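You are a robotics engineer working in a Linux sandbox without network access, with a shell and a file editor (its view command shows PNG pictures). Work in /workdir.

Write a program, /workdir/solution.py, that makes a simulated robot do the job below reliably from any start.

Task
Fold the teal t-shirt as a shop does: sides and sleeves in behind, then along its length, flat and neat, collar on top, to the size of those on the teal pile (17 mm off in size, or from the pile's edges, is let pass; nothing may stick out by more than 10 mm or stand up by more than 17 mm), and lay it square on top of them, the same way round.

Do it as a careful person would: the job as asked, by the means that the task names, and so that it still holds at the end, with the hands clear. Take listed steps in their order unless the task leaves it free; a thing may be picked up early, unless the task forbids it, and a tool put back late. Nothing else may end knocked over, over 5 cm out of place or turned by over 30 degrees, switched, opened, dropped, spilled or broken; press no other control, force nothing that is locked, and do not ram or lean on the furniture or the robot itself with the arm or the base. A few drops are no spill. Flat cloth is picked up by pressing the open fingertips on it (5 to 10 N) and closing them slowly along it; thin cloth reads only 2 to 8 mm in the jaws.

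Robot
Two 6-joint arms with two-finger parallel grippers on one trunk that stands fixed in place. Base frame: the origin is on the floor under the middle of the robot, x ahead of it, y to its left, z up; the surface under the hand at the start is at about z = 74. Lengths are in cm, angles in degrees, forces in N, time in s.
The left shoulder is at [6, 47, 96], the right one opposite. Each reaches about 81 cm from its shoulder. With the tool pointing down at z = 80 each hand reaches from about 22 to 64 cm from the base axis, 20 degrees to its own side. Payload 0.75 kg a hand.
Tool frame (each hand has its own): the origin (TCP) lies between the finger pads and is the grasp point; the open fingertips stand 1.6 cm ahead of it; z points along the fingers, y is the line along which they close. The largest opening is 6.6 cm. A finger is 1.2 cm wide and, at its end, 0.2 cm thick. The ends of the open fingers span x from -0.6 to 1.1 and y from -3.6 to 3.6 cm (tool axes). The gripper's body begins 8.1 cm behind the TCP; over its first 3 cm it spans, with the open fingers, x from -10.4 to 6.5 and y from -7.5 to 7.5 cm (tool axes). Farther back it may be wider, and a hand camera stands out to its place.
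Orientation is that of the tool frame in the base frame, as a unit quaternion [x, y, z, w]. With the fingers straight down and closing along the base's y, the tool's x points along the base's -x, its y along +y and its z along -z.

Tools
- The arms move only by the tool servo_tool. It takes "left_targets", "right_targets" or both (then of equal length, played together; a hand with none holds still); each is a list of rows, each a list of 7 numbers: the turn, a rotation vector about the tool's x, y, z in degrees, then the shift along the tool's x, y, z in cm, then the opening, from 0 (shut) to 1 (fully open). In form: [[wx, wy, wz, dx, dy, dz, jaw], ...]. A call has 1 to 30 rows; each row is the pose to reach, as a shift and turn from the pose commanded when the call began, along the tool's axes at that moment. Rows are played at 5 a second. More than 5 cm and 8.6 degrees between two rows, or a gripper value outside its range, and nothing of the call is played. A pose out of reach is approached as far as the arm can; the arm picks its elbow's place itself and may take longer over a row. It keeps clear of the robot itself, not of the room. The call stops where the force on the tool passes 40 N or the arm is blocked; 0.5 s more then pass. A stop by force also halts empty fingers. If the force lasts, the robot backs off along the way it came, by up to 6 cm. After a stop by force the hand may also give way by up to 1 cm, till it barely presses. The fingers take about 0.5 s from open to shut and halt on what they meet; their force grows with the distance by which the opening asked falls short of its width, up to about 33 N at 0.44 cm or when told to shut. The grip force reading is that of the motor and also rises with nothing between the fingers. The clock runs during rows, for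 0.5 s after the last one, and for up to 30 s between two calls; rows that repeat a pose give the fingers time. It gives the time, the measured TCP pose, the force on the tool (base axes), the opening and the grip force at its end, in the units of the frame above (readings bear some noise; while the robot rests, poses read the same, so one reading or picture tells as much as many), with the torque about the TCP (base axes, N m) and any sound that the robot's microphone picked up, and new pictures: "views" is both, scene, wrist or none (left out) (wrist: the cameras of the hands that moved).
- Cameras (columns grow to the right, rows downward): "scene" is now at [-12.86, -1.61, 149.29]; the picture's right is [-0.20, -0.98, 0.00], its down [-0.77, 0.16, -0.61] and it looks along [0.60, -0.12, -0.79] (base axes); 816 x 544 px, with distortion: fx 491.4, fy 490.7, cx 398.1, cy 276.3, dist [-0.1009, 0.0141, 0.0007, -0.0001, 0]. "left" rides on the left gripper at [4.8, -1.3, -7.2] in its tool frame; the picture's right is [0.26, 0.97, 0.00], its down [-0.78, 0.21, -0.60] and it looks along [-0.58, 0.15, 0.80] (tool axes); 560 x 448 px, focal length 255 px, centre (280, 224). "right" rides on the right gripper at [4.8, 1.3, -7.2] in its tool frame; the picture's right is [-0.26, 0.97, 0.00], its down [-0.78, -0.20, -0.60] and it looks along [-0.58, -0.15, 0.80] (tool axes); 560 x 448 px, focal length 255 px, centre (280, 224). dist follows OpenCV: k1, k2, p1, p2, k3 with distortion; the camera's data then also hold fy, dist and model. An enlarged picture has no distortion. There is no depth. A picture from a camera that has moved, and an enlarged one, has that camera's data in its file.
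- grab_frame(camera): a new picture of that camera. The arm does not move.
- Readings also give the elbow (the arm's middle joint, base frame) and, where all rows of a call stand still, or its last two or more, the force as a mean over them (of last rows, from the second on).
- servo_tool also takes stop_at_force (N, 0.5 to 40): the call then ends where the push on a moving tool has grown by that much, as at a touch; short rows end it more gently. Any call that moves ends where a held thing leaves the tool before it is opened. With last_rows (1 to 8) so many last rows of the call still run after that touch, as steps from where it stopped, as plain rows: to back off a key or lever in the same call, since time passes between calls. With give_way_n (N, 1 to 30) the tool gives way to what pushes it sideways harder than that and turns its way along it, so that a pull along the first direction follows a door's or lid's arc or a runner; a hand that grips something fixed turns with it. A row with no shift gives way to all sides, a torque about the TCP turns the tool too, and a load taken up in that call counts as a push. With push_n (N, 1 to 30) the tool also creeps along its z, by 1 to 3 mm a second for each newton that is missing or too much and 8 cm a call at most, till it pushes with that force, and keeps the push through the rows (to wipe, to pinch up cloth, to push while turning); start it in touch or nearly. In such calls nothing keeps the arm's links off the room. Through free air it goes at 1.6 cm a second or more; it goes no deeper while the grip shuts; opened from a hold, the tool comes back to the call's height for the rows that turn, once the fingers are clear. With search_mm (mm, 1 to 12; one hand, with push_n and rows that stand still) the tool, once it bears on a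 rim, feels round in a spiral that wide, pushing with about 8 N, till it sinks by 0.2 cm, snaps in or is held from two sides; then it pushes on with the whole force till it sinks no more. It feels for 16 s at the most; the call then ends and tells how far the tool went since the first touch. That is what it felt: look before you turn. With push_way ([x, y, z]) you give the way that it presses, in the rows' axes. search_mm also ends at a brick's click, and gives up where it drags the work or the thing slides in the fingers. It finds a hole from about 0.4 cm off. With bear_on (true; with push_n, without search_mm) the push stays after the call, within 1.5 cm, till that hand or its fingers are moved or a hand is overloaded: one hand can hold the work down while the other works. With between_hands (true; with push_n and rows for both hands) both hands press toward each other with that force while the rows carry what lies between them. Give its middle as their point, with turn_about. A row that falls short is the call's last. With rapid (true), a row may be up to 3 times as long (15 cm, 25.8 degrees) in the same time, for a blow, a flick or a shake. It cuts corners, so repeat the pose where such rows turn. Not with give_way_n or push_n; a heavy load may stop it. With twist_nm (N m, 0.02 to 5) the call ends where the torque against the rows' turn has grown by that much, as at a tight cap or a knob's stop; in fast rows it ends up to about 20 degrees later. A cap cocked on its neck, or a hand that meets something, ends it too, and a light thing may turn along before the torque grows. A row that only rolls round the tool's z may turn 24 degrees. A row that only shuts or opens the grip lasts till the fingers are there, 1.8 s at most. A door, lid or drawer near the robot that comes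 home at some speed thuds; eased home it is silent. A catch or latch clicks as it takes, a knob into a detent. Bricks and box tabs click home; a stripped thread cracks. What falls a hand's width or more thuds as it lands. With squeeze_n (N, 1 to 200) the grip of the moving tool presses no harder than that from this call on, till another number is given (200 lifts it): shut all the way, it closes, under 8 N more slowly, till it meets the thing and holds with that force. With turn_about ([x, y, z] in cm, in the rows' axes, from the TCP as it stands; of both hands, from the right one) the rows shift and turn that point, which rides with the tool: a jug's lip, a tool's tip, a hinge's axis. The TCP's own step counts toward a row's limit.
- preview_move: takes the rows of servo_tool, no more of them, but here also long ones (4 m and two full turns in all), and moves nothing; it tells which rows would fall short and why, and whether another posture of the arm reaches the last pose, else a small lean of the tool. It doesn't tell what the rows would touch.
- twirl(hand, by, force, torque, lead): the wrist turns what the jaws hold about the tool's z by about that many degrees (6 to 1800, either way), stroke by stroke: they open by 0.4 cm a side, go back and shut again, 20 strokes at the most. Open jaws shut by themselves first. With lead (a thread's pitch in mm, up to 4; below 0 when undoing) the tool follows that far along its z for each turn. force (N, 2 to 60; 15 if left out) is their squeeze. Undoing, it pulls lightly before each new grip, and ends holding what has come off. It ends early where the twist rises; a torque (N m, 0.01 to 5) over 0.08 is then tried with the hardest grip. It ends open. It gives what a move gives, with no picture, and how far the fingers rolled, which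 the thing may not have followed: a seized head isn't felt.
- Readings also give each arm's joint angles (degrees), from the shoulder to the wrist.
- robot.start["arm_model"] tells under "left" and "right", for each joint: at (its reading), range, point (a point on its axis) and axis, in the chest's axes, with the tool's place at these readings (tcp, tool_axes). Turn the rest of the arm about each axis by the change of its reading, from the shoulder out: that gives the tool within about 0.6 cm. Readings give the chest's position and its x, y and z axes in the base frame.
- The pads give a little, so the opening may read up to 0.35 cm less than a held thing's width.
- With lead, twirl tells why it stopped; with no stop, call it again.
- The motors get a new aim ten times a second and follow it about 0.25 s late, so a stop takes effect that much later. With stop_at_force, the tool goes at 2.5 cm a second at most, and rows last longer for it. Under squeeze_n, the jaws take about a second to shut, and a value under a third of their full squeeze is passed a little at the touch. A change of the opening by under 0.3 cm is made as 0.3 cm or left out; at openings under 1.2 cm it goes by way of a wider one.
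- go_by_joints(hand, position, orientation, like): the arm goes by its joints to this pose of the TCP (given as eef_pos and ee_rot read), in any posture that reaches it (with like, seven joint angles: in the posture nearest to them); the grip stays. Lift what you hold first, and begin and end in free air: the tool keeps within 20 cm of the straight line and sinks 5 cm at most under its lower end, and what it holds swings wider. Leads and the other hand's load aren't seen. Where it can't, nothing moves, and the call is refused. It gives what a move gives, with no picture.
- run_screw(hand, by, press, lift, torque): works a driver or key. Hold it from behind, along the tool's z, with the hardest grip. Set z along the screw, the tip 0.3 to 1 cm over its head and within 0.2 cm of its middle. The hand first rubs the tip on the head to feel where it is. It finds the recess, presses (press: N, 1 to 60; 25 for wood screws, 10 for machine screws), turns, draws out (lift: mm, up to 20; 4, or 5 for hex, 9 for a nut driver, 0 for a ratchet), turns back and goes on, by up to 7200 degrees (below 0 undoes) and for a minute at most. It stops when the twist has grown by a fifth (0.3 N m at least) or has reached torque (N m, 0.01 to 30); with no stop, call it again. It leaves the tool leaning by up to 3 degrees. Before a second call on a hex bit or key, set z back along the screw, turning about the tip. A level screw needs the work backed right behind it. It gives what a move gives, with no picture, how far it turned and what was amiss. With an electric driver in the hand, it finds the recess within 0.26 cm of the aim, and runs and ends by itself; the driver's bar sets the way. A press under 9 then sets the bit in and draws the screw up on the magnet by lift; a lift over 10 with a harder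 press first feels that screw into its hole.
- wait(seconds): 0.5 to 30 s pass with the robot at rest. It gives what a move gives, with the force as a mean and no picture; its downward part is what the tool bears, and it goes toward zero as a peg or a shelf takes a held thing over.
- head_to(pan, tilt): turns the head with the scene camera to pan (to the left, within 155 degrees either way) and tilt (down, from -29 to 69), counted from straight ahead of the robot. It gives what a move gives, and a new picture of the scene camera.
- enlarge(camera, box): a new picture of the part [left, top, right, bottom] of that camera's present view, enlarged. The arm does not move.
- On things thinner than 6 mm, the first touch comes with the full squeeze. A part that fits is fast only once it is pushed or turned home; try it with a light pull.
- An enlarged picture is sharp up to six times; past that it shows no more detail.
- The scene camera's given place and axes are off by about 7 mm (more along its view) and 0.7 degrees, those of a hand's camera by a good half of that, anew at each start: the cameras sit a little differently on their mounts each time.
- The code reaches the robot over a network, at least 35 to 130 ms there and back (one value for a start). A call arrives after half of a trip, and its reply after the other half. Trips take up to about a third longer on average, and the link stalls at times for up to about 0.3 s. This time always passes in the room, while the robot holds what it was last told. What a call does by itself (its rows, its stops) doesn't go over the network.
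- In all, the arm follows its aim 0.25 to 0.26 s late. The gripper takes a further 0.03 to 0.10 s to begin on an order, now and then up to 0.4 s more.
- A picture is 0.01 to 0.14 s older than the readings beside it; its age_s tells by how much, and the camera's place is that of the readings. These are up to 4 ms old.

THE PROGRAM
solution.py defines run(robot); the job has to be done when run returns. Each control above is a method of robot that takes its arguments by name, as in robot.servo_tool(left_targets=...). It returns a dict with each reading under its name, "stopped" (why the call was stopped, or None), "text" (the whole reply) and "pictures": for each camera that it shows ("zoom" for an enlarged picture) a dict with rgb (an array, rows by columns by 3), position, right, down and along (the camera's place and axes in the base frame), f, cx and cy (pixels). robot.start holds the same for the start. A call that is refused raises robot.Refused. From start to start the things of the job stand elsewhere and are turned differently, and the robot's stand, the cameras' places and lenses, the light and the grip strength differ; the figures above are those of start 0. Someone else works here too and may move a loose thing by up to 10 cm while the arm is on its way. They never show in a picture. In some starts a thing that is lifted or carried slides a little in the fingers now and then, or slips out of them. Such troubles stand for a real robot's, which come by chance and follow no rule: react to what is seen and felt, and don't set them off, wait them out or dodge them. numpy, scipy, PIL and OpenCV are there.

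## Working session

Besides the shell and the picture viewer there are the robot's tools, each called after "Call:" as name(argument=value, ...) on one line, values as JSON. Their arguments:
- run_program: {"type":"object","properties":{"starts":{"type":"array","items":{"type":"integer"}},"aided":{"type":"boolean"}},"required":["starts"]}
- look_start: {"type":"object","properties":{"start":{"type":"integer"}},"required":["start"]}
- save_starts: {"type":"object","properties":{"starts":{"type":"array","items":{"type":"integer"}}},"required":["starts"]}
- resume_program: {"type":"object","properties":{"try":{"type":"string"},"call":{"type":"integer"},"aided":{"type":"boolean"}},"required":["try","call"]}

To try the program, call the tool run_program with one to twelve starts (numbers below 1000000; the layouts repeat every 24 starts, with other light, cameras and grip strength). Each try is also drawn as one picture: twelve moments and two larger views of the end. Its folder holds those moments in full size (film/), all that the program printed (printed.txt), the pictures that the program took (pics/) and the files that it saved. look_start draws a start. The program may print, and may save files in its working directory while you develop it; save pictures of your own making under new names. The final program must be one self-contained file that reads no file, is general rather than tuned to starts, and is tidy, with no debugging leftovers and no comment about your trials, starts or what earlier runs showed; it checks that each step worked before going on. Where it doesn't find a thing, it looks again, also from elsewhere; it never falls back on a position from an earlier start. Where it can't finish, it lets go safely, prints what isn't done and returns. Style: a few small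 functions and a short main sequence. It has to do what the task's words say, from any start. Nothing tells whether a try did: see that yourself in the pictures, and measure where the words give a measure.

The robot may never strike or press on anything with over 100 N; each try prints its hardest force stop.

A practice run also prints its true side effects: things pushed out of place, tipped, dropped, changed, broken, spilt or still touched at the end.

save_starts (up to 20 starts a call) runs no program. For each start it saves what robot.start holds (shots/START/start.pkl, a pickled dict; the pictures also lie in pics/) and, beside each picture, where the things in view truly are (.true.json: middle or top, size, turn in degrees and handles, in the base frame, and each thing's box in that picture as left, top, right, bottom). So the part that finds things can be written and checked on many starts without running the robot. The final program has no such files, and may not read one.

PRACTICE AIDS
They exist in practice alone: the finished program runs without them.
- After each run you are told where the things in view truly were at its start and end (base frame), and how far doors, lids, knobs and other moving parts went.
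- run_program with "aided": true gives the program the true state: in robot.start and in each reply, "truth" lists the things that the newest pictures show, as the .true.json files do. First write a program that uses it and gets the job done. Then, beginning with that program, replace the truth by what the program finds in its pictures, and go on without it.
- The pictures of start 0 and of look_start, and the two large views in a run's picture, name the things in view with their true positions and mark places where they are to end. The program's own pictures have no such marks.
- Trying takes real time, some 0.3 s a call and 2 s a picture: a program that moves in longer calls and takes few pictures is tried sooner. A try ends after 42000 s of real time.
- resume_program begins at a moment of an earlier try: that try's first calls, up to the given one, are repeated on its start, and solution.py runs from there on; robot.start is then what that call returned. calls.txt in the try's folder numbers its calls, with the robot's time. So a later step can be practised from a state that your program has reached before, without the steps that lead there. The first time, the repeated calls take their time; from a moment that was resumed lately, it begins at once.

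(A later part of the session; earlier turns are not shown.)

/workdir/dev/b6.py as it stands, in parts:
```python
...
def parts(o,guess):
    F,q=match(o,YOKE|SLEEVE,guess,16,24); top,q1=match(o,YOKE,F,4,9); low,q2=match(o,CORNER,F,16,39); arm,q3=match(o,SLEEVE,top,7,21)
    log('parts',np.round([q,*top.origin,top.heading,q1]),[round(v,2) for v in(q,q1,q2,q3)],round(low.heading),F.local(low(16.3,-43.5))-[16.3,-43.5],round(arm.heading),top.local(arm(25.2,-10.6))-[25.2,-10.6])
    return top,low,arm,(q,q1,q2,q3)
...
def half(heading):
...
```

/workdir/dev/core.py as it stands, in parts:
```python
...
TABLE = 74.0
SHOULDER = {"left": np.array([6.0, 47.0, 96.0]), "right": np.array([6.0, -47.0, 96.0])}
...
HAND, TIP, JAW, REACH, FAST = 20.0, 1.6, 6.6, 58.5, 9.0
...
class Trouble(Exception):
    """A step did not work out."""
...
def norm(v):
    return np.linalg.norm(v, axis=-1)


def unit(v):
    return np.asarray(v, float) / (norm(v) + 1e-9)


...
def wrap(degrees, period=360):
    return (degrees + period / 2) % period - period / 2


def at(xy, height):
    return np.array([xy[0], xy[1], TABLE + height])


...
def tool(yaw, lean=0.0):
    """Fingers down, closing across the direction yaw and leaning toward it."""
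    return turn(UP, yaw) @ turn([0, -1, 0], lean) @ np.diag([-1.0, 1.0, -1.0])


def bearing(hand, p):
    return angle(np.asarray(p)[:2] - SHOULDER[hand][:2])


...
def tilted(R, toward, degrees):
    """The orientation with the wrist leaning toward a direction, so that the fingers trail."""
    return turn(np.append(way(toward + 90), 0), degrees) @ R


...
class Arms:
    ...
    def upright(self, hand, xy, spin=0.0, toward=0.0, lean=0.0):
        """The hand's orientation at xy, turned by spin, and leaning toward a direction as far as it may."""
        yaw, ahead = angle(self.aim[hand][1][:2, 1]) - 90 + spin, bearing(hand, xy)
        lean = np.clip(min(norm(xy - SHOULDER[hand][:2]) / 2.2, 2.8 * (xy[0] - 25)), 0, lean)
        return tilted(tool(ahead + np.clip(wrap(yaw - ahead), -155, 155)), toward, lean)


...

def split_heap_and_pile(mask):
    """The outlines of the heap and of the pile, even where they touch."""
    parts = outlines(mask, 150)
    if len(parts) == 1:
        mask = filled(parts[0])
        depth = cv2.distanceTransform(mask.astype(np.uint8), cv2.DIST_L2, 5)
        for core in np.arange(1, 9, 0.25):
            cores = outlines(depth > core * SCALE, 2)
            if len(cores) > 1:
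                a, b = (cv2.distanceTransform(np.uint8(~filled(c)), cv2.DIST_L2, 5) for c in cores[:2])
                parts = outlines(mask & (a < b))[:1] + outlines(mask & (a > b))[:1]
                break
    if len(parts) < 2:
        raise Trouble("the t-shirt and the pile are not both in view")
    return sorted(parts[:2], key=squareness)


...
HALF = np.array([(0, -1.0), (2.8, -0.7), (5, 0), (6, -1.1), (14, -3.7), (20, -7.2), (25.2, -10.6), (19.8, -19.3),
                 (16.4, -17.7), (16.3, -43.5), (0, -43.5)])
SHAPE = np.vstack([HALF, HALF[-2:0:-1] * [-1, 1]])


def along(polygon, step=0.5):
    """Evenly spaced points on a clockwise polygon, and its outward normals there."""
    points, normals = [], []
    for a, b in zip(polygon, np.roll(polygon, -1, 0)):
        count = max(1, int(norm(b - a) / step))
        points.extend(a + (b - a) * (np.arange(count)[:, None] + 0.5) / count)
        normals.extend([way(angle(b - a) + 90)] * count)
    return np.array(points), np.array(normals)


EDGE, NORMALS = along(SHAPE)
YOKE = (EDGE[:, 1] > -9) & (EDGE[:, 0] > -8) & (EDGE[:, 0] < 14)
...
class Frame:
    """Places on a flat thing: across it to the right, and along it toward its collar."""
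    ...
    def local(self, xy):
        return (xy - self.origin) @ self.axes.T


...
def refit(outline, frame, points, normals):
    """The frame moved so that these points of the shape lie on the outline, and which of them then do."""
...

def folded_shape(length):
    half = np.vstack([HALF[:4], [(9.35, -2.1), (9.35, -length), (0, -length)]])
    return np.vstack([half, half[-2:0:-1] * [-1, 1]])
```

```bash
cd /workdir; python3 - <<'E'
s=open('dev/core.py').read()
s=s.replace('''SHAPE = np.vstack([HALF, HALF[-2:0:-1] * [-1, 1]])
''','''FOLDED = np.array([(0, -1.15), (2.8, -0.75), (4.95, 0), (5.8, -0.9), (8.85, -1.9), (9, -21.8), (0, -21.8)])
WIDTH, LENGTH, PILE = 18.6, 22.4, 4.2
''')
s=s.replace('''def along(polygon, step=0.5):
    """Evenly spaced points on a clockwise polygon, and its outward normals there."""
    points, normals = [], []
''','''def along(half, step=0.5):
    """Evenly spaced points round a shape given by its right half, and its outward normals there."""
    polygon, points, normals = np.vstack([half, half[-2:0:-1] * [-1, 1]]), [], []
''').replace("EDGE, NORMALS = along(SHAPE)","EDGE, NORMALS = along(HALF)")
s=s[:s.index("def folded_shape")]
s=s.replace('''def split_heap_and_pile(mask):
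    """The outlines of the heap and of the pile, even where they touch."""''','''def pieces(mask):
    """The outlines of the teal things, even where two of them touch."""''').replace('''    if len(parts) < 2:
        raise Trouble("the t-shirt and the pile are not both in view")
    return sorted(parts[:2], key=squareness)
''','''    return parts
''')
s+='''def rim(local, across):
    """How far a shape reaches forward at these places across it."""
    return np.array([max(local[abs(local[:, 0] - u) < 0.3, 1], default=0) for u in across])


def rectangle(outline, heading=None):
    """The middle of a folded shirt, headed as near to the heading as it lies, or else toward its collar's notch."""
    middle, _, side = cv2.minAreaRect(np.float32(outline))
    if heading is not None:
        return Frame(middle, heading + wrap(side - heading, 90))

    def notch(frame):
        ends = rim(frame.local(outline), np.arange(-7, 7.1, 0.5))
        return min(ends[:9].max(), ends[-9:].max()) - ends[10:19].min()
    return max((Frame(middle, side + 90 * k) for k in range(4)), key=notch)


def top_of_pile(outline, frame, camera):
    """The middle of the pile's top, from the edges behind which the camera sees only the table."""
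    points, normals = along(FOLDED, 0.25)
    frame = Frame(frame(0, frame.local(outline)[:, 1].max()), frame.heading)
    away = np.sum((frame(points) - camera[:2]) * (normals @ frame.axes), 1)
    seen = (away > -12) & (points[:, 1] > -20)
    frame, _ = refit(outline, frame, points[seen], normals[seen])
    return Frame(frame(0, -10.9), frame.heading)


# -------------------------------------------------------------------- pile

def pushing_pose(xy, toward):
    """The right hand's orientation for a push: leaning back, so that the flare of the fingers stands upright."""
    yaw = bearing("right", xy) + wrap(toward - bearing("right", xy), 180)
    for lean in sorted(range(-36, 19, 3), reverse=True):
        R = tilted(tool(yaw), toward + 180, lean)
        body = at(xy, 1.2) + np.array([(-10.4, 0, -9.7), (6.5, 0, -9.7), (0, 7.5, -9.7), (0, -7.5, -9.7)]) @ R.T
        if (norm(at(xy, 1.2) - (HAND + TIP) * R[:, 2] - SHOULDER["right"]) < REACH
                and np.all((body[:, 0] > 20.5) | (body[:, 2] > TABLE + 9))):
            return R


def plan_push(pile, goal):
    """The way of the fingertips for the push that brings the pile nearest to the goal, and where it then lies."""
    way_to, spin, plans = goal.origin - pile.origin, wrap(goal.heading - pile.heading), []
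    for side, depth in enumerate([LENGTH / 2, WIDTH / 2] * 2):
        push = pile.heading + 90 * side
        for turned in (0, spin / 2, np.clip(spin, -45, 45)):
            across, ahead = Frame((0, 0), push + turned / 2).local(way_to)
            ahead = max(ahead, abs(turned) / 3.5, 1.0)
            across = np.clip(across, -0.3 * ahead, 0.3 * ahead)
            offset = np.clip((68 * np.radians(turned) - depth * across) / ahead, -4.5, 4.5)
            stages = [Frame(Frame(pile.origin, push + t * turned / 2)(t * across, t * ahead), push + t * turned)
                      for t in np.linspace(0, 1, 5)]
            tips = [(f(offset, -depth - back), f.heading) for f, back in
                    zip([stages[0], *stages, stages[-1]], [2.8, 0.6, 0.6, 0.6, 0.6, 0.6, 2.8])]
            path = [(at(xy, 1.2), pushing_pose(xy, heading), 1) for xy, heading in tips]
            end = Frame(stages[-1].origin, pile.heading + turned)
            if all(R is not None for _, R, _ in path) and end.origin[0] > 35:
                plans.append((norm(end.origin - goal.origin) + abs(spin - turned) / 5, path, end))
    if not plans:
        raise Trouble("the pile is out of reach")
    return min(plans, key=lambda plan: plan[0])[1:]
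'''
open('dev/core.py','w').write(s)
E
cat > tmp/p3.py <<'E'
import sys; sys.path.insert(0,'/workdir/dev'); from core import *
np.set_printoptions(suppress=True,precision=1,linewidth=200)
L="0 (39.9,-35.2,-13) 1 (39.6,-25.3,7) 2 (39.5,-22.3,-6) 3 (48.8,-43,-21) 4 (46.4,-31.4,1) 5 (41.8,-29.6,-23) 6 (56.6,-19.8,14) 7 (37,-35.1,3) 8 (40.5,-30.1,-18) 9 (43,-29.7,31) 10 (52.2,-20.1,-14) 11 (39.5,-34.3,26) 12 (49,-25.5,-12) 13 (55.5,-23.8,-12) 14 (44.9,-25.2,-14) 15 (54.7,-14.6,-28) 16 (40.8,-31.3,6) 17 (47.5,-25.6,-14) 18 (52.2,-17.7,-12) 19 (43.9,-29.7,-11) 20 (41,-39.8,1) 21 (42.4,-45.6,-28) 22 (52.6,-20.5,31) 23 (41.6,-23.8,-30)".split()
S=Frame((42,-18),5)
for k,v in zip(L[::2],L[1::2]):
    v=eval(v); home=Frame(v[:2],v[2]); p=home; s=f'{k} {v}'
    for goal,tol in ((S,(2,10)),(home,(2,10))):
        for n in range(7):
            if norm(p.origin-goal.origin)<tol[0] and abs(wrap(p.heading-goal.heading))<tol[1]: break
            path,p=plan_push(p,goal); R=path[1][1]; d=unit(path[3][0]-path[1][0]); lean=np.degrees(np.arcsin(R[:,2]@d))
            jump=max(np.degrees(Rotation.from_matrix(a[1].T@b[1]).magnitude()) for a,b in zip(path,path[1:]))
            s+=f' > ({p.origin[0]:.0f},{p.origin[1]:.0f},{p.heading:.0f} l{lean:.0f} j{jump:.0f})'
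        s+=' |'
    print(s)
E
python3 tmp/p3.py
```

```text
0 (39.9, -35.2, -13) > (42,-18,5 l18 j5) | > (40,-35,-13 l18 j6) |
1 (39.6, -25.3, 7) > (41,-18,5 l17 j1) | > (40,-25,7 l17 j6) |
2 (39.5, -22.3, -6) > (41,-18,5 l15 j3) | > (40,-22,-6 l12 j6) |
3 (48.8, -43, -21) > (45,-18,5 l18 j7) > (42,-18,5 l0 j6) | > (49,-43,-8 l17 j3) > (51,-43,-14 l16 j2) |
4 (46.4, -31.4, 1) > (42,-18,5 l18 j1) | > (46,-31,1 l17 j1) |
5 (41.8, -29.6, -23) > (42,-18,5 l18 j7) | > (42,-30,-23 l17 j7) |
6 (56.6, -19.8, 14) > (42,-18,5 l-29 j12) | > (57,-20,14 l17 j6) |
7 (37, -35.1, 3) > (41,-18,5 l17 j180) | > (37,-35,3 l17 j6) |
8 (40.5, -30.1, -18) > (42,-18,5 l18 j6) | > (40,-30,-18 l15 j6) |
9 (43, -29.7, 31) > (42,-18,5 l18 j174) | > (43,-30,31 l16 j7) |
10 (52.2, -20.1, -14) > (42,-18,5 l-17 j8) | > (52,-20,-14 l18 j6) |
11 (39.5, -34.3, 26) > (40,-19,5 l18 j175) > (42,-18,5 l12 j6) | > (42,-34,26 l16 j6) > (40,-34,26 l18 j3) |
12 (49, -25.5, -12) > (42,-23,5 l2 j6) > (42,-18,5 l18 j0) | > (49,-21,-12 l18 j6) > (49,-26,-12 l3 j6) |
13 (55.5, -23.8, -12) > (42,-19,5 l-16 j10) | > (56,-24,-12 l18 j6) |
14 (44.9, -25.2, -14) > (43,-18,5 l18 j5) | > (45,-25,-14 l15 j6) |
15 (54.7, -14.6, -28) > (50,-23,5 l-23 j17) > (42,-22,5 l-6 j6) > (42,-18,5 l18 j0) | > (54,-17,-28 l15 j8) > (55,-15,-28 l17 j0) |
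16 (40.8, -31.3, 6) > (42,-18,5 l18 j180) | > (41,-31,6 l18 j6) |
17 (47.5, -25.6, -14) > (46,-18,5 l18 j5) > (42,-18,5 l-3 j6) | > (44,-25,-14 l15 j5) > (48,-26,-14 l18 j0) |
18 (52.2, -17.7, -12) > (42,-18,5 l-27 j10) | > (52,-18,-12 l17 j6) |
19 (43.9, -29.7, -11) > (42,-18,5 l18 j4) | > (44,-30,-11 l17 j4) |
20 (41, -39.8, 1) > (42,-18,5 l18 j179) | > (41,-40,1 l18 j6) |
21 (42.4, -45.6, -28) > (42,-18,5 l18 j8) | > (42,-46,-28 l17 j8) |
22 (52.6, -20.5, 31) > (43,-21,5 l-21 j11) > (42,-18,5 l18 j0) | > (52,-18,31 l15 j7) > (53,-20,31 l9 j6) |
23 (41.6, -23.8, -30) > (42,-18,-12 l18 j4) > (40,-18,-4 l3 j6) > (42,-18,5 l10 j6) | > (42,-24,-12 l11 j6) > (42,-21,-21 l16 j2) > (42,-24,-30 l10 j6) |
```

```bash
cd /workdir; ls; wc -l dev/*.py; cat dev/core.py
```

```text
dev
pics
runs
shots
solution.py
start0
tmp
    59 dev/b3.py
   112 dev/b4.py
   146 dev/b5.py
   183 dev/b6.py
   570 dev/core.py
   452 dev/core_b4.py
   504 dev/core_b5.py
   513 dev/core_b6.py
    13 dev/dry4.py
    15 dev/dry5.py
    23 dev/dry6.py
    26 dev/fake.py
    26 dev/gridview.py
    24 dev/hooks.py
    91 dev/lib0.py
    14 dev/mont.py
  2771 total
import cv2
import numpy as np
from scipy.ndimage import map_coordinates
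from scipy.optimize import least_squares
from scipy.spatial.transform import Rotation

TABLE = 74.0
SHOULDER = {"left": np.array([6.0, 47.0, 96.0]), "right": np.array([6.0, -47.0, 96.0])}
PARK = {"left": (24, 64, 112), "right": (24, -64, 112)}
HAND, TIP, JAW, REACH, FAST = 20.0, 1.6, 6.6, 58.5, 9.0
SCALE, FAR, NEAR, LEFT, RIGHT = 10, 92, 18, 66, -70
UP = np.array([0.0, 0.0, 1.0])


def log(*a):
    pass


def dump(*a):
    pass


class Trouble(Exception):
    """A step did not work out."""


# ---------------------------------------------------------------- geometry

def norm(v):
    return np.linalg.norm(v, axis=-1)


def unit(v):
    return np.asarray(v, float) / (norm(v) + 1e-9)


def way(degrees):
    return np.array([np.cos(np.radians(degrees)), np.sin(np.radians(degrees))])


def angle(v):
    return np.degrees(np.arctan2(v[1], v[0]))


def wrap(degrees, period=360):
    return (degrees + period / 2) % period - period / 2


def at(xy, height):
    return np.array([xy[0], xy[1], TABLE + height])


def turn(axis, degrees):
    return Rotation.from_rotvec(np.asarray(axis, float) * degrees, degrees=True).as_matrix()


def tool(yaw, lean=0.0):
    """Fingers down, closing across the direction yaw and leaning toward it."""
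    return turn(UP, yaw) @ turn([0, -1, 0], lean) @ np.diag([-1.0, 1.0, -1.0])


def bearing(hand, p):
    return angle(np.asarray(p)[:2] - SHOULDER[hand][:2])


def within_reach(hand, tip, R):
    """The pose nearest to the one asked for that the arm reaches, by leaning the tool outward."""
    out = tip - SHOULDER[hand]
    far = min(norm(out), REACH + HAND + TIP - 0.3)
    out = unit(out)
    need = np.arccos(np.clip((far ** 2 + (HAND + TIP) ** 2 - REACH ** 2) / (2 * far * (HAND + TIP)), -1, 1))
    excess = np.arccos(np.clip(out @ R[:, 2], -1, 1)) - need
    if excess > 0:
        R = turn(unit(np.cross(R[:, 2], out)), np.degrees(excess)) @ R
    return SHOULDER[hand] + far * out, R


def leg(hand, start, goal):
    """The poses from one waypoint to the next, as a function of the fraction covered."""
    p, (q, Q) = start[0], within_reach(hand, np.asarray(goal[0], float), goal[1])
    R, Q = turn(UP, -bearing(hand, p)) @ start[1], turn(UP, -bearing(hand, q)) @ Q
    spin = Rotation.from_matrix(R.T @ Q).as_rotvec(degrees=True)

    def pose(t):
        place = p + (q - p) * t
        return *within_reach(hand, place, turn(UP, bearing(hand, place)) @ R @ turn(spin, t)), goal[2]
    return pose


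def give(hand, place, force):
    """How far the soft joints yield to a force on the fingertips."""
    out = np.append(place[:2] - SHOULDER[hand][:2], 0)
    axes = np.array([unit(out), np.cross(UP, unit(out)), UP])
    return axes @ force * [1 / 12, out @ out / 18000, out @ out / 40000] @ axes


def tilted(R, toward, degrees):
    """The orientation with the wrist leaning toward a direction, so that the fingers trail."""
    return turn(np.append(way(toward + 90), 0), degrees) @ R


def pinch_pose(hand, xy, out, tilt=0.0, stance=None):
    """A reachable orientation that closes nearly along the direction out, and the direction that it gets.

    The fingertips are level but for the tilt, which lowers the one on that side."""
    if stance:
        return tilted(tool(out + stance[0], stance[1]), out, tilt), out
    options = []
    for yaw in bearing(hand, xy) + np.arange(-88, 89, 2):
        closing = out + wrap(yaw + 90 - out, 180)
        for lean in range(0, 46, 2):
            R = tilted(tool(yaw, lean), closing, tilt)
            if norm(at(xy, 0) - (HAND + TIP) * R[:, 2] - SHOULDER[hand]) < REACH - 0.4:
                options.append((abs(closing - out) + lean + 4 * max(0, lean - 28), R, closing))
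                break
    if not options:
        raise Trouble("the cloth is out of reach")
    return min(options, key=lambda o: o[0])[1:]


# -------------------------------------------------------------------- arms

class Arms:
    """Moves the fingertips along waypoints (place, orientation, opening) in the base frame."""

    def __init__(self, robot):
        self.robot, self.reply = robot, robot.start
        self.offset = {h: np.zeros(3) for h in SHOULDER}
        self.aim = {h: (*self.pose(h), float(self.opening(h) > 1.5)) for h in SHOULDER}
        self.astray, self.closing = set(), {}

    def pose(self, hand):
        R = Rotation.from_quat(self.reply[hand + "_ee_rot"]).as_matrix()
        return self.reply[hand + "_eef_pos"] + TIP * R[:, 2] + self.offset[hand], R

    def place(self, hand):
        return self.aim[hand][0][:2]

    def opening(self, hand):
        return self.reply[hand + "_opening"]

    def holds(self, hand):
        return self.aim[hand][2] == 0 and self.opening(hand) > 0.06

    def sample(self, paths, step):
        """Rows along the waypoints, each as long as the step and the servo allow."""
        rows, ts, most = [self.aim], np.linspace(0, 1, 41), max(7.6, 1.7 * step)
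        for goals in zip(*paths.values()):
            legs = {h: leg(h, rows[-1][h], goal) for h, goal in zip(paths, goals)}
            cost = np.max([[max(norm(q - TIP * Q[:, 2] - p + TIP * R[:, 2]) / step,
                                np.degrees(Rotation.from_matrix(R.T @ Q).magnitude()) / most)
                            for (p, R, _), (q, Q, _) in zip(poses, poses[1:])]
                           for poses in ([pose(t) for t in ts] for pose in legs.values())], 0)
            spent = np.append(0, np.cumsum(cost + 1e-9))
            for t in np.interp(np.linspace(0, spent[-1], int(np.ceil(spent[-1])) + 1)[1:], spent, ts):
                rows.append({h: pose(t) for h, pose in legs.items()})
        return rows[1:]

    def move(self, paths, step=4.4, **options):
        """Plays the paths together; tells whether they ran to their end."""
        rows = self.sample(paths, step)
        for i in range(0, len(rows), 30):
            targets = {}
            for h in paths:
                p, R, _ = self.aim[h]
                targets[h + "_targets"] = [
                    [*Rotation.from_matrix(R.T @ Q).as_rotvec(degrees=True).tolist(),
                     *(R.T @ (q - TIP * Q[:, 2] - p + TIP * R[:, 2])).tolist(), float(jaw)]
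                    for q, Q, jaw in (row[h] for row in rows[i:i + 30])]
            self.reply = self.robot.servo_tool(**targets, rapid=step > 4.5, **options)
            self.aim.update(rows[i:i + 30][-1])
            log("move", self, paths)
            if self.reply["stopped"] or "short by" in self.reply["text"]:
                missed = any(norm(self.pose(h)[0] - self.aim[h][0]) > 4 for h in paths)
                self.aim.update({h: (*self.pose(h), self.aim[h][2]) for h in paths})
                self.astray.update(paths)
                if self.reply["stopped"] or missed:
                    return False
        return True

    def shifted(self, hand, by, jaw=None):
        p, R, now = self.aim[hand]
        return p + by, R, now if jaw is None else jaw

    def settle(self, *hands):
        """Makes up for the distance by which the hands trail their aims."""
        self.move({h: [self.shifted(h, np.clip(self.aim[h][0] - self.pose(h)[0], -1.5, 1.5) * [1, 1, 0])]
                   for h in hands})

    def park(self, *hands):
        """Takes the open hands out of the picture, by the joints where the aim is no longer known."""
        home = {h: (np.array(PARK[h], float), tool(bearing(h, PARK[h]) / 2), 1) for h in hands}
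        rise = {h: (at(self.place(h), max(self.aim[h][0][2] - TABLE, 18)), self.aim[h][1], 1) for h in hands}
        self.move({h: [rise[h], home[h]] for h in hands}, step=FAST)
        for h in self.astray & set(hands):
            p, R, _ = home[h]
            try:
                self.reply = self.robot.go_by_joints(hand=h, position=(p - TIP * R[:, 2] - self.offset[h]).tolist(),
                                                     orientation=Rotation.from_matrix(R).as_quat().tolist())
            except self.robot.Refused as e:
                log("REFUSED", e)
                continue
            self.aim[h] = home[h]
            self.astray.discard(h)

    def press(self, poses, force=7.0):
        """Sets the fingertips down at each hand's waypoint and presses them on with about that force."""
        self.move({h: [(at(self.place(h), max(self.aim[h][0][2] - TABLE, 14)), self.aim[h][1], jaw),
                       (p + 13 * UP, R, jaw), (p + 8 * UP, R, jaw)] for h, (p, R, jaw) in poses.items()}, step=FAST)
        self.move({h: [(p + height * UP, R, jaw) for height in (4.5, 2.6, 1.8)] for h, (p, R, jaw) in poses.items()})
        soft = {h: give(h, p, UP)[2] for h, (p, _, _) in poses.items()}
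        lag = {h: np.clip(self.pose(h)[0] - self.aim[h][0], [-2, -2, -2], [2, 2, 0.9]) for h in poses}
        self.move({h: [(p - lag[h] - force * soft[h] * UP, R, jaw)] for h, (p, R, jaw) in poses.items()}, step=1.8)
        for _ in range(2):
            lack = {h: force - self.reply[h + "_ft_force"][2] for h in poses}
            light = {h: [self.shifted(h, -(0.2 + min(lack[h], 6) * soft[h]) * UP)] for h in poses if lack[h] > 2.5}
            if light:
                self.move(light)

    def pinch(self, spots, opening=4.6, floor=0.0):
        """Pinches the cloth up between fingers that close on each hand's (place, direction)."""
        poses = {}
        for h, (xy, closing) in spots.items():
            R, self.closing[h] = pinch_pose(h, xy, closing)
            poses[h] = at(xy, floor + 0.25 + 1.1 * norm(R[:2, 2])), R, opening / JAW
        self.press(poses)
        self.move({h: [self.shifted(h, 0, 0)] for h in spots})
        return self.raise_grip({h: pose[0] for h, pose in poses.items()})

    def gather(self, spots, opening=4.8, tilt=3.0, floor=0.0, stances={}):
        """Takes all layers of an edge: a finger pins each hand's place, the other sweeps in from its direction."""
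        poses, ends = {}, {}
        for h, (xy, out) in spots.items():
            R, self.closing[h] = pinch_pose(h, xy + way(out) * opening / 2, out, tilt, stances.get(h))
            low = floor + 0.15 + 1.1 * abs(R[2, 0])
            half = opening / 2 * R[:, 1] * np.sign(R[:2, 1] @ way(out))
            poses[h], ends[h] = (at(xy + half[:2], low - half[2]), R, opening / JAW), at(xy, low)
        self.press(poses)
        self.move({h: [self.shifted(h, (ends[h] - poses[h][0]) * [t, t, t / 2] - give(h, ends[h], 9 * np.append(
            way(self.closing[h]), 0)), opening / JAW * jaw) for t, jaw in ((0.2, 0.9), (0.55, 0.6), (0.9, 0.28), (1, 0))]
            for h in spots})
        return self.raise_grip(ends)

    def raise_grip(self, places):
        self.move({h: [(p + height * UP, self.aim[h][1], 0) for height in (1.0, 2.5)] for h, p in places.items()},
                  views="wrist")
        return all(self.holds(h) for h in places)

    def release(self, *hands, toward=None, stroke=3.0):
        """Lets go and leaves; a held edge is stroked over in the direction given for its hand."""
        on = {h: np.append(way(toward[h]), 0) if h in (toward or {}) else np.zeros(3) for h in hands}
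        self.move({h: [self.shifted(h, by, 0.45) for by in (0, 0.1 * on[h], stroke / 2 * on[h], stroke * on[h] + UP,
                                                          stroke * on[h] + 5 * UP)] for h in hands})
        self.park(*hands)

    def upright(self, hand, xy, spin=0.0, toward=0.0, lean=0.0):
        """The hand's orientation at xy, turned by spin, and leaning toward a direction as far as it may."""
        yaw, ahead = angle(self.aim[hand][1][:2, 1]) - 90 + spin, bearing(hand, xy)
        lean = np.clip(min(norm(xy - SHOULDER[hand][:2]) / 2.2, 2.8 * (xy[0] - 25)), 0, lean)
        return tilted(tool(ahead + np.clip(wrap(yaw - ahead), -155, 155)), toward, lean)


# ------------------------------------------------------------------ camera

def project(picture, points):
    seen = (np.asarray(points, float) - picture["position"]) @ np.array(
        [picture["right"], picture["down"], picture["along"]]).T
    x, y = seen[..., 0] / seen[..., 2], seen[..., 1] / seen[..., 2]
    k1, k2 = picture.get("dist", (0, 0))[:2]
    r = x * x + y * y
    gain = picture["f"] * (1 + k1 * r + k2 * r * r)
    return np.stack([gain * x + picture["cx"], gain * y + picture["cy"]], -1)


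def corrected(picture, error):
    axes = np.array([picture["right"], picture["down"], picture["along"]])
    right, down, along = Rotation.from_rotvec(error[:3], degrees=True).as_matrix() @ axes
    return dict(picture, position=picture["position"] + error[3:6] @ axes, right=right, down=down, along=along)


def teal(rgb):
    r, g, b = cv2.GaussianBlur(rgb, (3, 3), 0).astype(np.float32).transpose(2, 0, 1)
    return ((g + b) * 0.39 - r > 4) & (b > 0.7 * g) & (b < 1.25 * g)


def to_table(pixels):
    return np.array([FAR, LEFT]) - np.asarray(pixels, float)[..., ::-1] / SCALE


def to_map(xy):
    return (np.array([FAR, LEFT]) - np.asarray(xy, float))[..., ::-1] * SCALE


def find_fingertips(picture, tips):
    """The pixels of both open fingertips, near where they are expected."""
    rgb = cv2.GaussianBlur(picture["rgb"], (3, 3), 0)
    grey = rgb.max(2)
    body = np.percentile(grey[~teal(rgb)], 8)
    dark = (grey < body + 0.4 * (np.percentile(grey, 90) - body)) & ~teal(rgb)
    dark = cv2.morphologyEx(dark.astype(np.uint8), cv2.MORPH_OPEN, np.ones((2, 2)))
    _, labels, stats, _ = cv2.connectedComponentsWithStats(dark)
    points = np.argwhere(np.isin(labels, np.flatnonzero(stats[:, 4] > 1500)[1:]))[:, ::-1].astype(float)
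    expected = project(picture, tips)
    gap = expected[1] - expected[0]
    down = unit(project(picture, tips[0] - UP) - expected[0])
    u, v = np.linalg.solve(np.array([gap, down]).T, (points - expected[0]).T)
    best = None
    for shift in np.arange(-0.5, 0.5, 0.01):
        sides = [np.flatnonzero((np.abs(u - k - shift) < 0.04) & (v < 0.7 * norm(gap))) for k in (0, 1)]
        if all(len(s) for s in sides):
            ends = [s[v[s] > v[s].max() - 2.5] for s in sides]
            depth = min(v[e].mean() for e in ends) + 0.3 * max(v[e].mean() for e in ends)
            if best is None or depth > best[0]:
                best = depth, np.array([points[e].mean(0) for e in ends])


class Eye:
    """The head camera, matched to the arms by looking at their fingertips."""

    def __init__(self, robot):
        self.robot, self.error = robot, np.zeros(12)
        self.first = robot.head_to(pan=0, tilt=50)
        self.scene = self.first["pictures"]["scene"]

    def picture(self, points):
        pixels = project(corrected(self.scene, self.error), points)
        box = np.clip([pixels.min(0), pixels.max(0)], 0, self.scene["rgb"].shape[1::-1]).ravel()
        reply = self.robot.enlarge(camera="scene", box=box.tolist())
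        self.reply = reply
        return corrected(reply["pictures"]["zoom"], self.error)

    def from_above(self, x=(22, 88), y=(-62, 62), height=0.3):
        """The table as seen from straight above, SCALE pixels to the centimetre."""
        picture = self.picture([at((a, b), 0) for a in x for b in y])
        xy = to_table(np.stack(np.meshgrid(np.arange((LEFT - RIGHT) * SCALE), np.arange((FAR - NEAR) * SCALE)), -1))
        pixels = project(picture, np.dstack([xy, np.full(xy.shape[:2], TABLE + height)])).astype(np.float32)
        return cv2.remap(picture["rgb"], pixels[..., 0], pixels[..., 1], cv2.INTER_LINEAR)

    def calibrate(self, arms):
        sights = []
        for hand, places in (("left", [(33, 42), (60, 44), (52, 19), (33, 9)]),
                             ("right", [(31, 0), (56, -24), (38, -38)])):
            for xy in places:
                R = tool(angle(np.subtract(xy, self.scene["position"][:2])))
                arms.move({hand: [(at(xy, 14), R, 1), (at(xy, 9), R, 1), (at(xy, 9), R, 1)]})
                p, R = arms.pose(hand)
                tips = np.array([p + R @ [0.9, side * (arms.opening(hand) / 2 + 0.1), 0] for side in (-1, 1)])
                picture = self.picture([p + [a, b, 0] for a in (-5, 5) for b in (-9, 9)])
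                found = find_fingertips(picture, tips)
                if found is not None:
                    sights.append((hand, tips, picture, found))
            arms.park(hand)

        def misfit(e):
            gaps = [(project(corrected(picture, e), tips + (e[6:9] if hand == "left" else e[9:])) - found).ravel()
                    * 90 / picture["f"] / 0.2 for hand, tips, picture, found in sights]
            return np.concatenate(gaps + [e / np.repeat([1.5, 1.5, 0.4, 0.4], 3)])

        if len(sights) < 4:
            raise Trouble("the fingertips cannot be seen")
        self.error = least_squares(misfit, self.error, loss="soft_l1").x
        dump("cal", sights, self.error, misfit(self.error))
        for hand, offset in (("left", self.error[6:9]), ("right", self.error[9:])):
            arms.offset[hand] = offset * [1, 1, 0]
            arms.aim[hand] = arms.shifted(hand, arms.offset[hand])


def outlines(mask, least=60):
    mask = cv2.morphologyEx(mask.astype(np.uint8), cv2.MORPH_OPEN, np.ones((5, 5)))
    found = cv2.findContours(mask, cv2.RETR_EXTERNAL, cv2.CHAIN_APPROX_NONE)[0]
    return [to_table(c[:, 0]) for c in sorted(found, key=cv2.contourArea, reverse=True)
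            if cv2.contourArea(c) > least * SCALE ** 2]


def area(outline):
    return cv2.contourArea(np.float32(outline))


def filled(outline, grow=0.0):
    mask = np.zeros(((FAR - NEAR) * SCALE, (LEFT - RIGHT) * SCALE), np.uint8)
    pixels = [np.int32(np.round(to_map(outline)))]
    cv2.fillPoly(mask, pixels, 1)
    if grow:
        cv2.polylines(mask, pixels, True, 1, int(2 * grow * SCALE))
    return mask > 0


def squareness(outline):
    return area(outline) / np.prod(cv2.minAreaRect(np.float32(outline))[1])


def pieces(mask):
    """The outlines of the teal things, even where two of them touch."""
    parts = outlines(mask, 150)
    if len(parts) == 1:
        mask = filled(parts[0])
        depth = cv2.distanceTransform(mask.astype(np.uint8), cv2.DIST_L2, 5)
        for core in np.arange(1, 9, 0.25):
            cores = outlines(depth > core * SCALE, 2)
            if len(cores) > 1:
                a, b = (cv2.distanceTransform(np.uint8(~filled(c)), cv2.DIST_L2, 5) for c in cores[:2])
                parts = outlines(mask & (a < b))[:1] + outlines(mask & (a > b))[:1]
                break
    return parts


def inward(outline, point):
    return unit(outline[norm(outline - point) < 4.5].mean(0) - point)


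def corner_spot(outline, point, inset=1.9):
    into = inward(outline, point)
    return point + inset * into, angle(into)


# ------------------------------------------------------------------- shirt

HALF = np.array([(0, -1.0), (2.8, -0.7), (5, 0), (6, -1.1), (14, -3.7), (20, -7.2), (25.2, -10.6), (19.8, -19.3),
                 (16.4, -17.7), (16.3, -43.5), (0, -43.5)])
FOLDED = np.array([(0, -1.15), (2.8, -0.75), (4.95, 0), (5.8, -0.9), (8.85, -1.9), (9, -21.8), (0, -21.8)])
WIDTH, LENGTH, PILE = 18.6, 22.4, 4.2


def along(half, step=0.5):
    """Evenly spaced points round a shape given by its right half, and its outward normals there."""
    polygon, points, normals = np.vstack([half, half[-2:0:-1] * [-1, 1]]), [], []
    for a, b in zip(polygon, np.roll(polygon, -1, 0)):
        count = max(1, int(norm(b - a) / step))
        points.extend(a + (b - a) * (np.arange(count)[:, None] + 0.5) / count)
        normals.extend([way(angle(b - a) + 90)] * count)
    return np.array(points), np.array(normals)


EDGE, NORMALS = along(HALF)
YOKE = (EDGE[:, 1] > -9) & (EDGE[:, 0] > -8) & (EDGE[:, 0] < 14)
SLEEVE = (EDGE[:, 1] > -19.4) & (EDGE[:, 0] > 16.5) & (NORMALS[:, 0] > 0)
CORNER = norm(EDGE - HALF[-2]) < 10


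class Frame:
    """Places on a flat thing: across it to the right, and along it toward its collar."""

    def __init__(self, origin, heading):
        self.origin, self.heading = np.array(origin, float), heading
        self.axes = np.array([way(heading - 90), way(heading)])

    def __call__(self, *place):
        return self.origin + np.squeeze(place) @ self.axes

    def local(self, xy):
        return (xy - self.origin) @ self.axes.T


def edge_distance(outline):
    """Distance from the outline, negative inside, as a function of places on the table."""
    mask = np.uint8(filled(outline))
    field = (cv2.distanceTransform(1 - mask, cv2.DIST_L2, 5) - cv2.distanceTransform(mask, cv2.DIST_L2, 5)) / SCALE
    return lambda xy: map_coordinates(field, np.moveaxis(to_map(xy), -1, 0)[::-1], order=1, mode="nearest")


def refit(outline, frame, points, normals):
    """The frame moved so that these points of the shape lie on the outline, and which of them then do."""
    distance = edge_distance(outline)

    def gaps(frame):
        place, out = frame(points), 0.5 * normals @ frame.axes
        return np.where(distance(place + out) - distance(place - out) > 0.6, distance(place), 9)

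    for slack in (2.5, 1.5, 1.0):
        near = points[np.abs(gaps(frame)) < slack]
        if len(near) > 5:
            start = np.array([*frame.origin, frame.heading])
            best = least_squares(lambda v: np.append(distance(Frame(v[:2], v[2])(near)), 0.1 * (v - start)), start,
                                 loss="soft_l1", f_scale=0.3, diff_step=1e-3).x
            frame = Frame(best[:2], best[2])
    return frame, np.abs(gaps(frame)) < 0.9


def match(outline, part, guess, shift, spin):
    """The frame near the guess in which this part of the shirt's edge follows the outline, and the share that does."""
    points, normals, distance = EDGE[part], NORMALS[part], edge_distance(outline)
    anchor = points[norm(points - points.mean(0)).argmin()]
    away = norm(outline[::4] - guess(anchor))
    places, best = outline[::4][away < max(shift, away.min() + 1)], (np.inf,)
    for heading in guess.heading + np.arange(-spin, spin + 1, 3):
        frame = Frame((0, 0), heading)
        cost = sum(np.minimum(abs(distance(places[:, None] + frame(points - depth * normals - anchor)) + depth), 1.2)
                   for depth in (0, 1.2)).mean(1)
        if cost.min() < best[0]:
            best = cost.min(), Frame(places[cost.argmin()] - frame(anchor), heading)
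    frame, on_edge = refit(outline, best[1], points, normals)
    return frame, on_edge.mean()


def seams(view):
    """How much darker than its surroundings each pixel is."""
    grey = np.log(view[..., 1:].mean(2).astype(np.float32) + 5)
    return cv2.GaussianBlur(grey, (0, 0), 4) - cv2.GaussianBlur(grey, (0, 0), 1.2)


def neckline(view, frame):
    """How clearly the deep neckline of the front shows."""
    t = np.linspace(-0.95, 0.95, 40)
    arc, dark = np.stack([6 * np.sin(t), -1.2 - 5.8 * np.cos(t)], -1), seams(view)
    return max(np.median(map_coordinates(dark, to_map(frame(arc + [a, b])).T[::-1], order=1))
               for a in np.arange(-0.8, 0.9, 0.2) for b in np.arange(-1, 1.1, 0.1))


def rim(local, across):
    """How far a shape reaches forward at these places across it."""
    return np.array([max(local[abs(local[:, 0] - u) < 0.3, 1], default=0) for u in across])


def rectangle(outline, heading=None):
    """The middle of a folded shirt, headed as near to the heading as it lies, or else toward its collar's notch."""
    middle, _, side = cv2.minAreaRect(np.float32(outline))
    if heading is not None:
        return Frame(middle, heading + wrap(side - heading, 90))

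    def notch(frame):
        ends = rim(frame.local(outline), np.arange(-7, 7.1, 0.5))
        return min(ends[:9].max(), ends[-9:].max()) - ends[10:19].min()
    return max((Frame(middle, side + 90 * k) for k in range(4)), key=notch)


def top_of_pile(outline, frame, camera):
    """The middle of the pile's top, from the edges behind which the camera sees only the table."""
    points, normals = along(FOLDED, 0.25)
    frame = Frame(frame(0, frame.local(outline)[:, 1].max()), frame.heading)
    away = np.sum((frame(points) - camera[:2]) * (normals @ frame.axes), 1)
    seen = (away > -12) & (points[:, 1] > -20)
    frame, _ = refit(outline, frame, points[seen], normals[seen])
    return Frame(frame(0, -10.9), frame.heading)


# -------------------------------------------------------------------- pile

def pushing_pose(xy, toward):
    """The right hand's orientation for a push: leaning back, so that the flare of the fingers stands upright."""
    yaw = bearing("right", xy) + wrap(toward - bearing("right", xy), 180)
    for lean in sorted(range(-36, 19, 3), reverse=True):
        R = tilted(tool(yaw), toward + 180, lean)
        body = at(xy, 1.2) + np.array([(-10.4, 0, -9.7), (6.5, 0, -9.7), (0, 7.5, -9.7), (0, -7.5, -9.7)]) @ R.T
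        if (norm(at(xy, 1.2) - (HAND + TIP) * R[:, 2] - SHOULDER["right"]) < REACH
                and np.all((body[:, 0] > 20.5) | (body[:, 2] > TABLE + 9))):
            return R


def plan_push(pile, goal):
    """The way of the fingertips for the push that brings the pile nearest to the goal, and where it then lies."""
    way_to, spin, plans = goal.origin - pile.origin, wrap(goal.heading - pile.heading), []
    for side, depth in enumerate([LENGTH / 2, WIDTH / 2] * 2):
        push = pile.heading + 90 * side
        for turned in (0, spin / 2, np.clip(spin, -45, 45)):
            across, ahead = Frame((0, 0), push + turned / 2).local(way_to)
            ahead = max(ahead, abs(turned) / 3.5, 1.0)
            across = np.clip(across, -0.3 * ahead, 0.3 * ahead)
            offset = np.clip((68 * np.radians(turned) - depth * across) / ahead, -4.5, 4.5)
            stages = [Frame(Frame(pile.origin, push + t * turned / 2)(t * across, t * ahead), push + t * turned)
                      for t in np.linspace(0, 1, 5)]
            tips = [(f(offset, -depth - back), f.heading) for f, back in
                    zip([stages[0], *stages, stages[-1]], [2.8, 0.6, 0.6, 0.6, 0.6, 0.6, 2.8])]
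            path = [(at(xy, 1.2), pushing_pose(xy, heading), 1) for xy, heading in tips]
            end = Frame(stages[-1].origin, pile.heading + turned)
            if all(R is not None for _, R, _ in path) and end.origin[0] > 35:
                plans.append((norm(end.origin - goal.origin) + abs(spin - turned) / 5, path, end))
    if not plans:
        raise Trouble("the pile is out of reach")
    return min(plans, key=lambda plan: plan[0])[1:]
```

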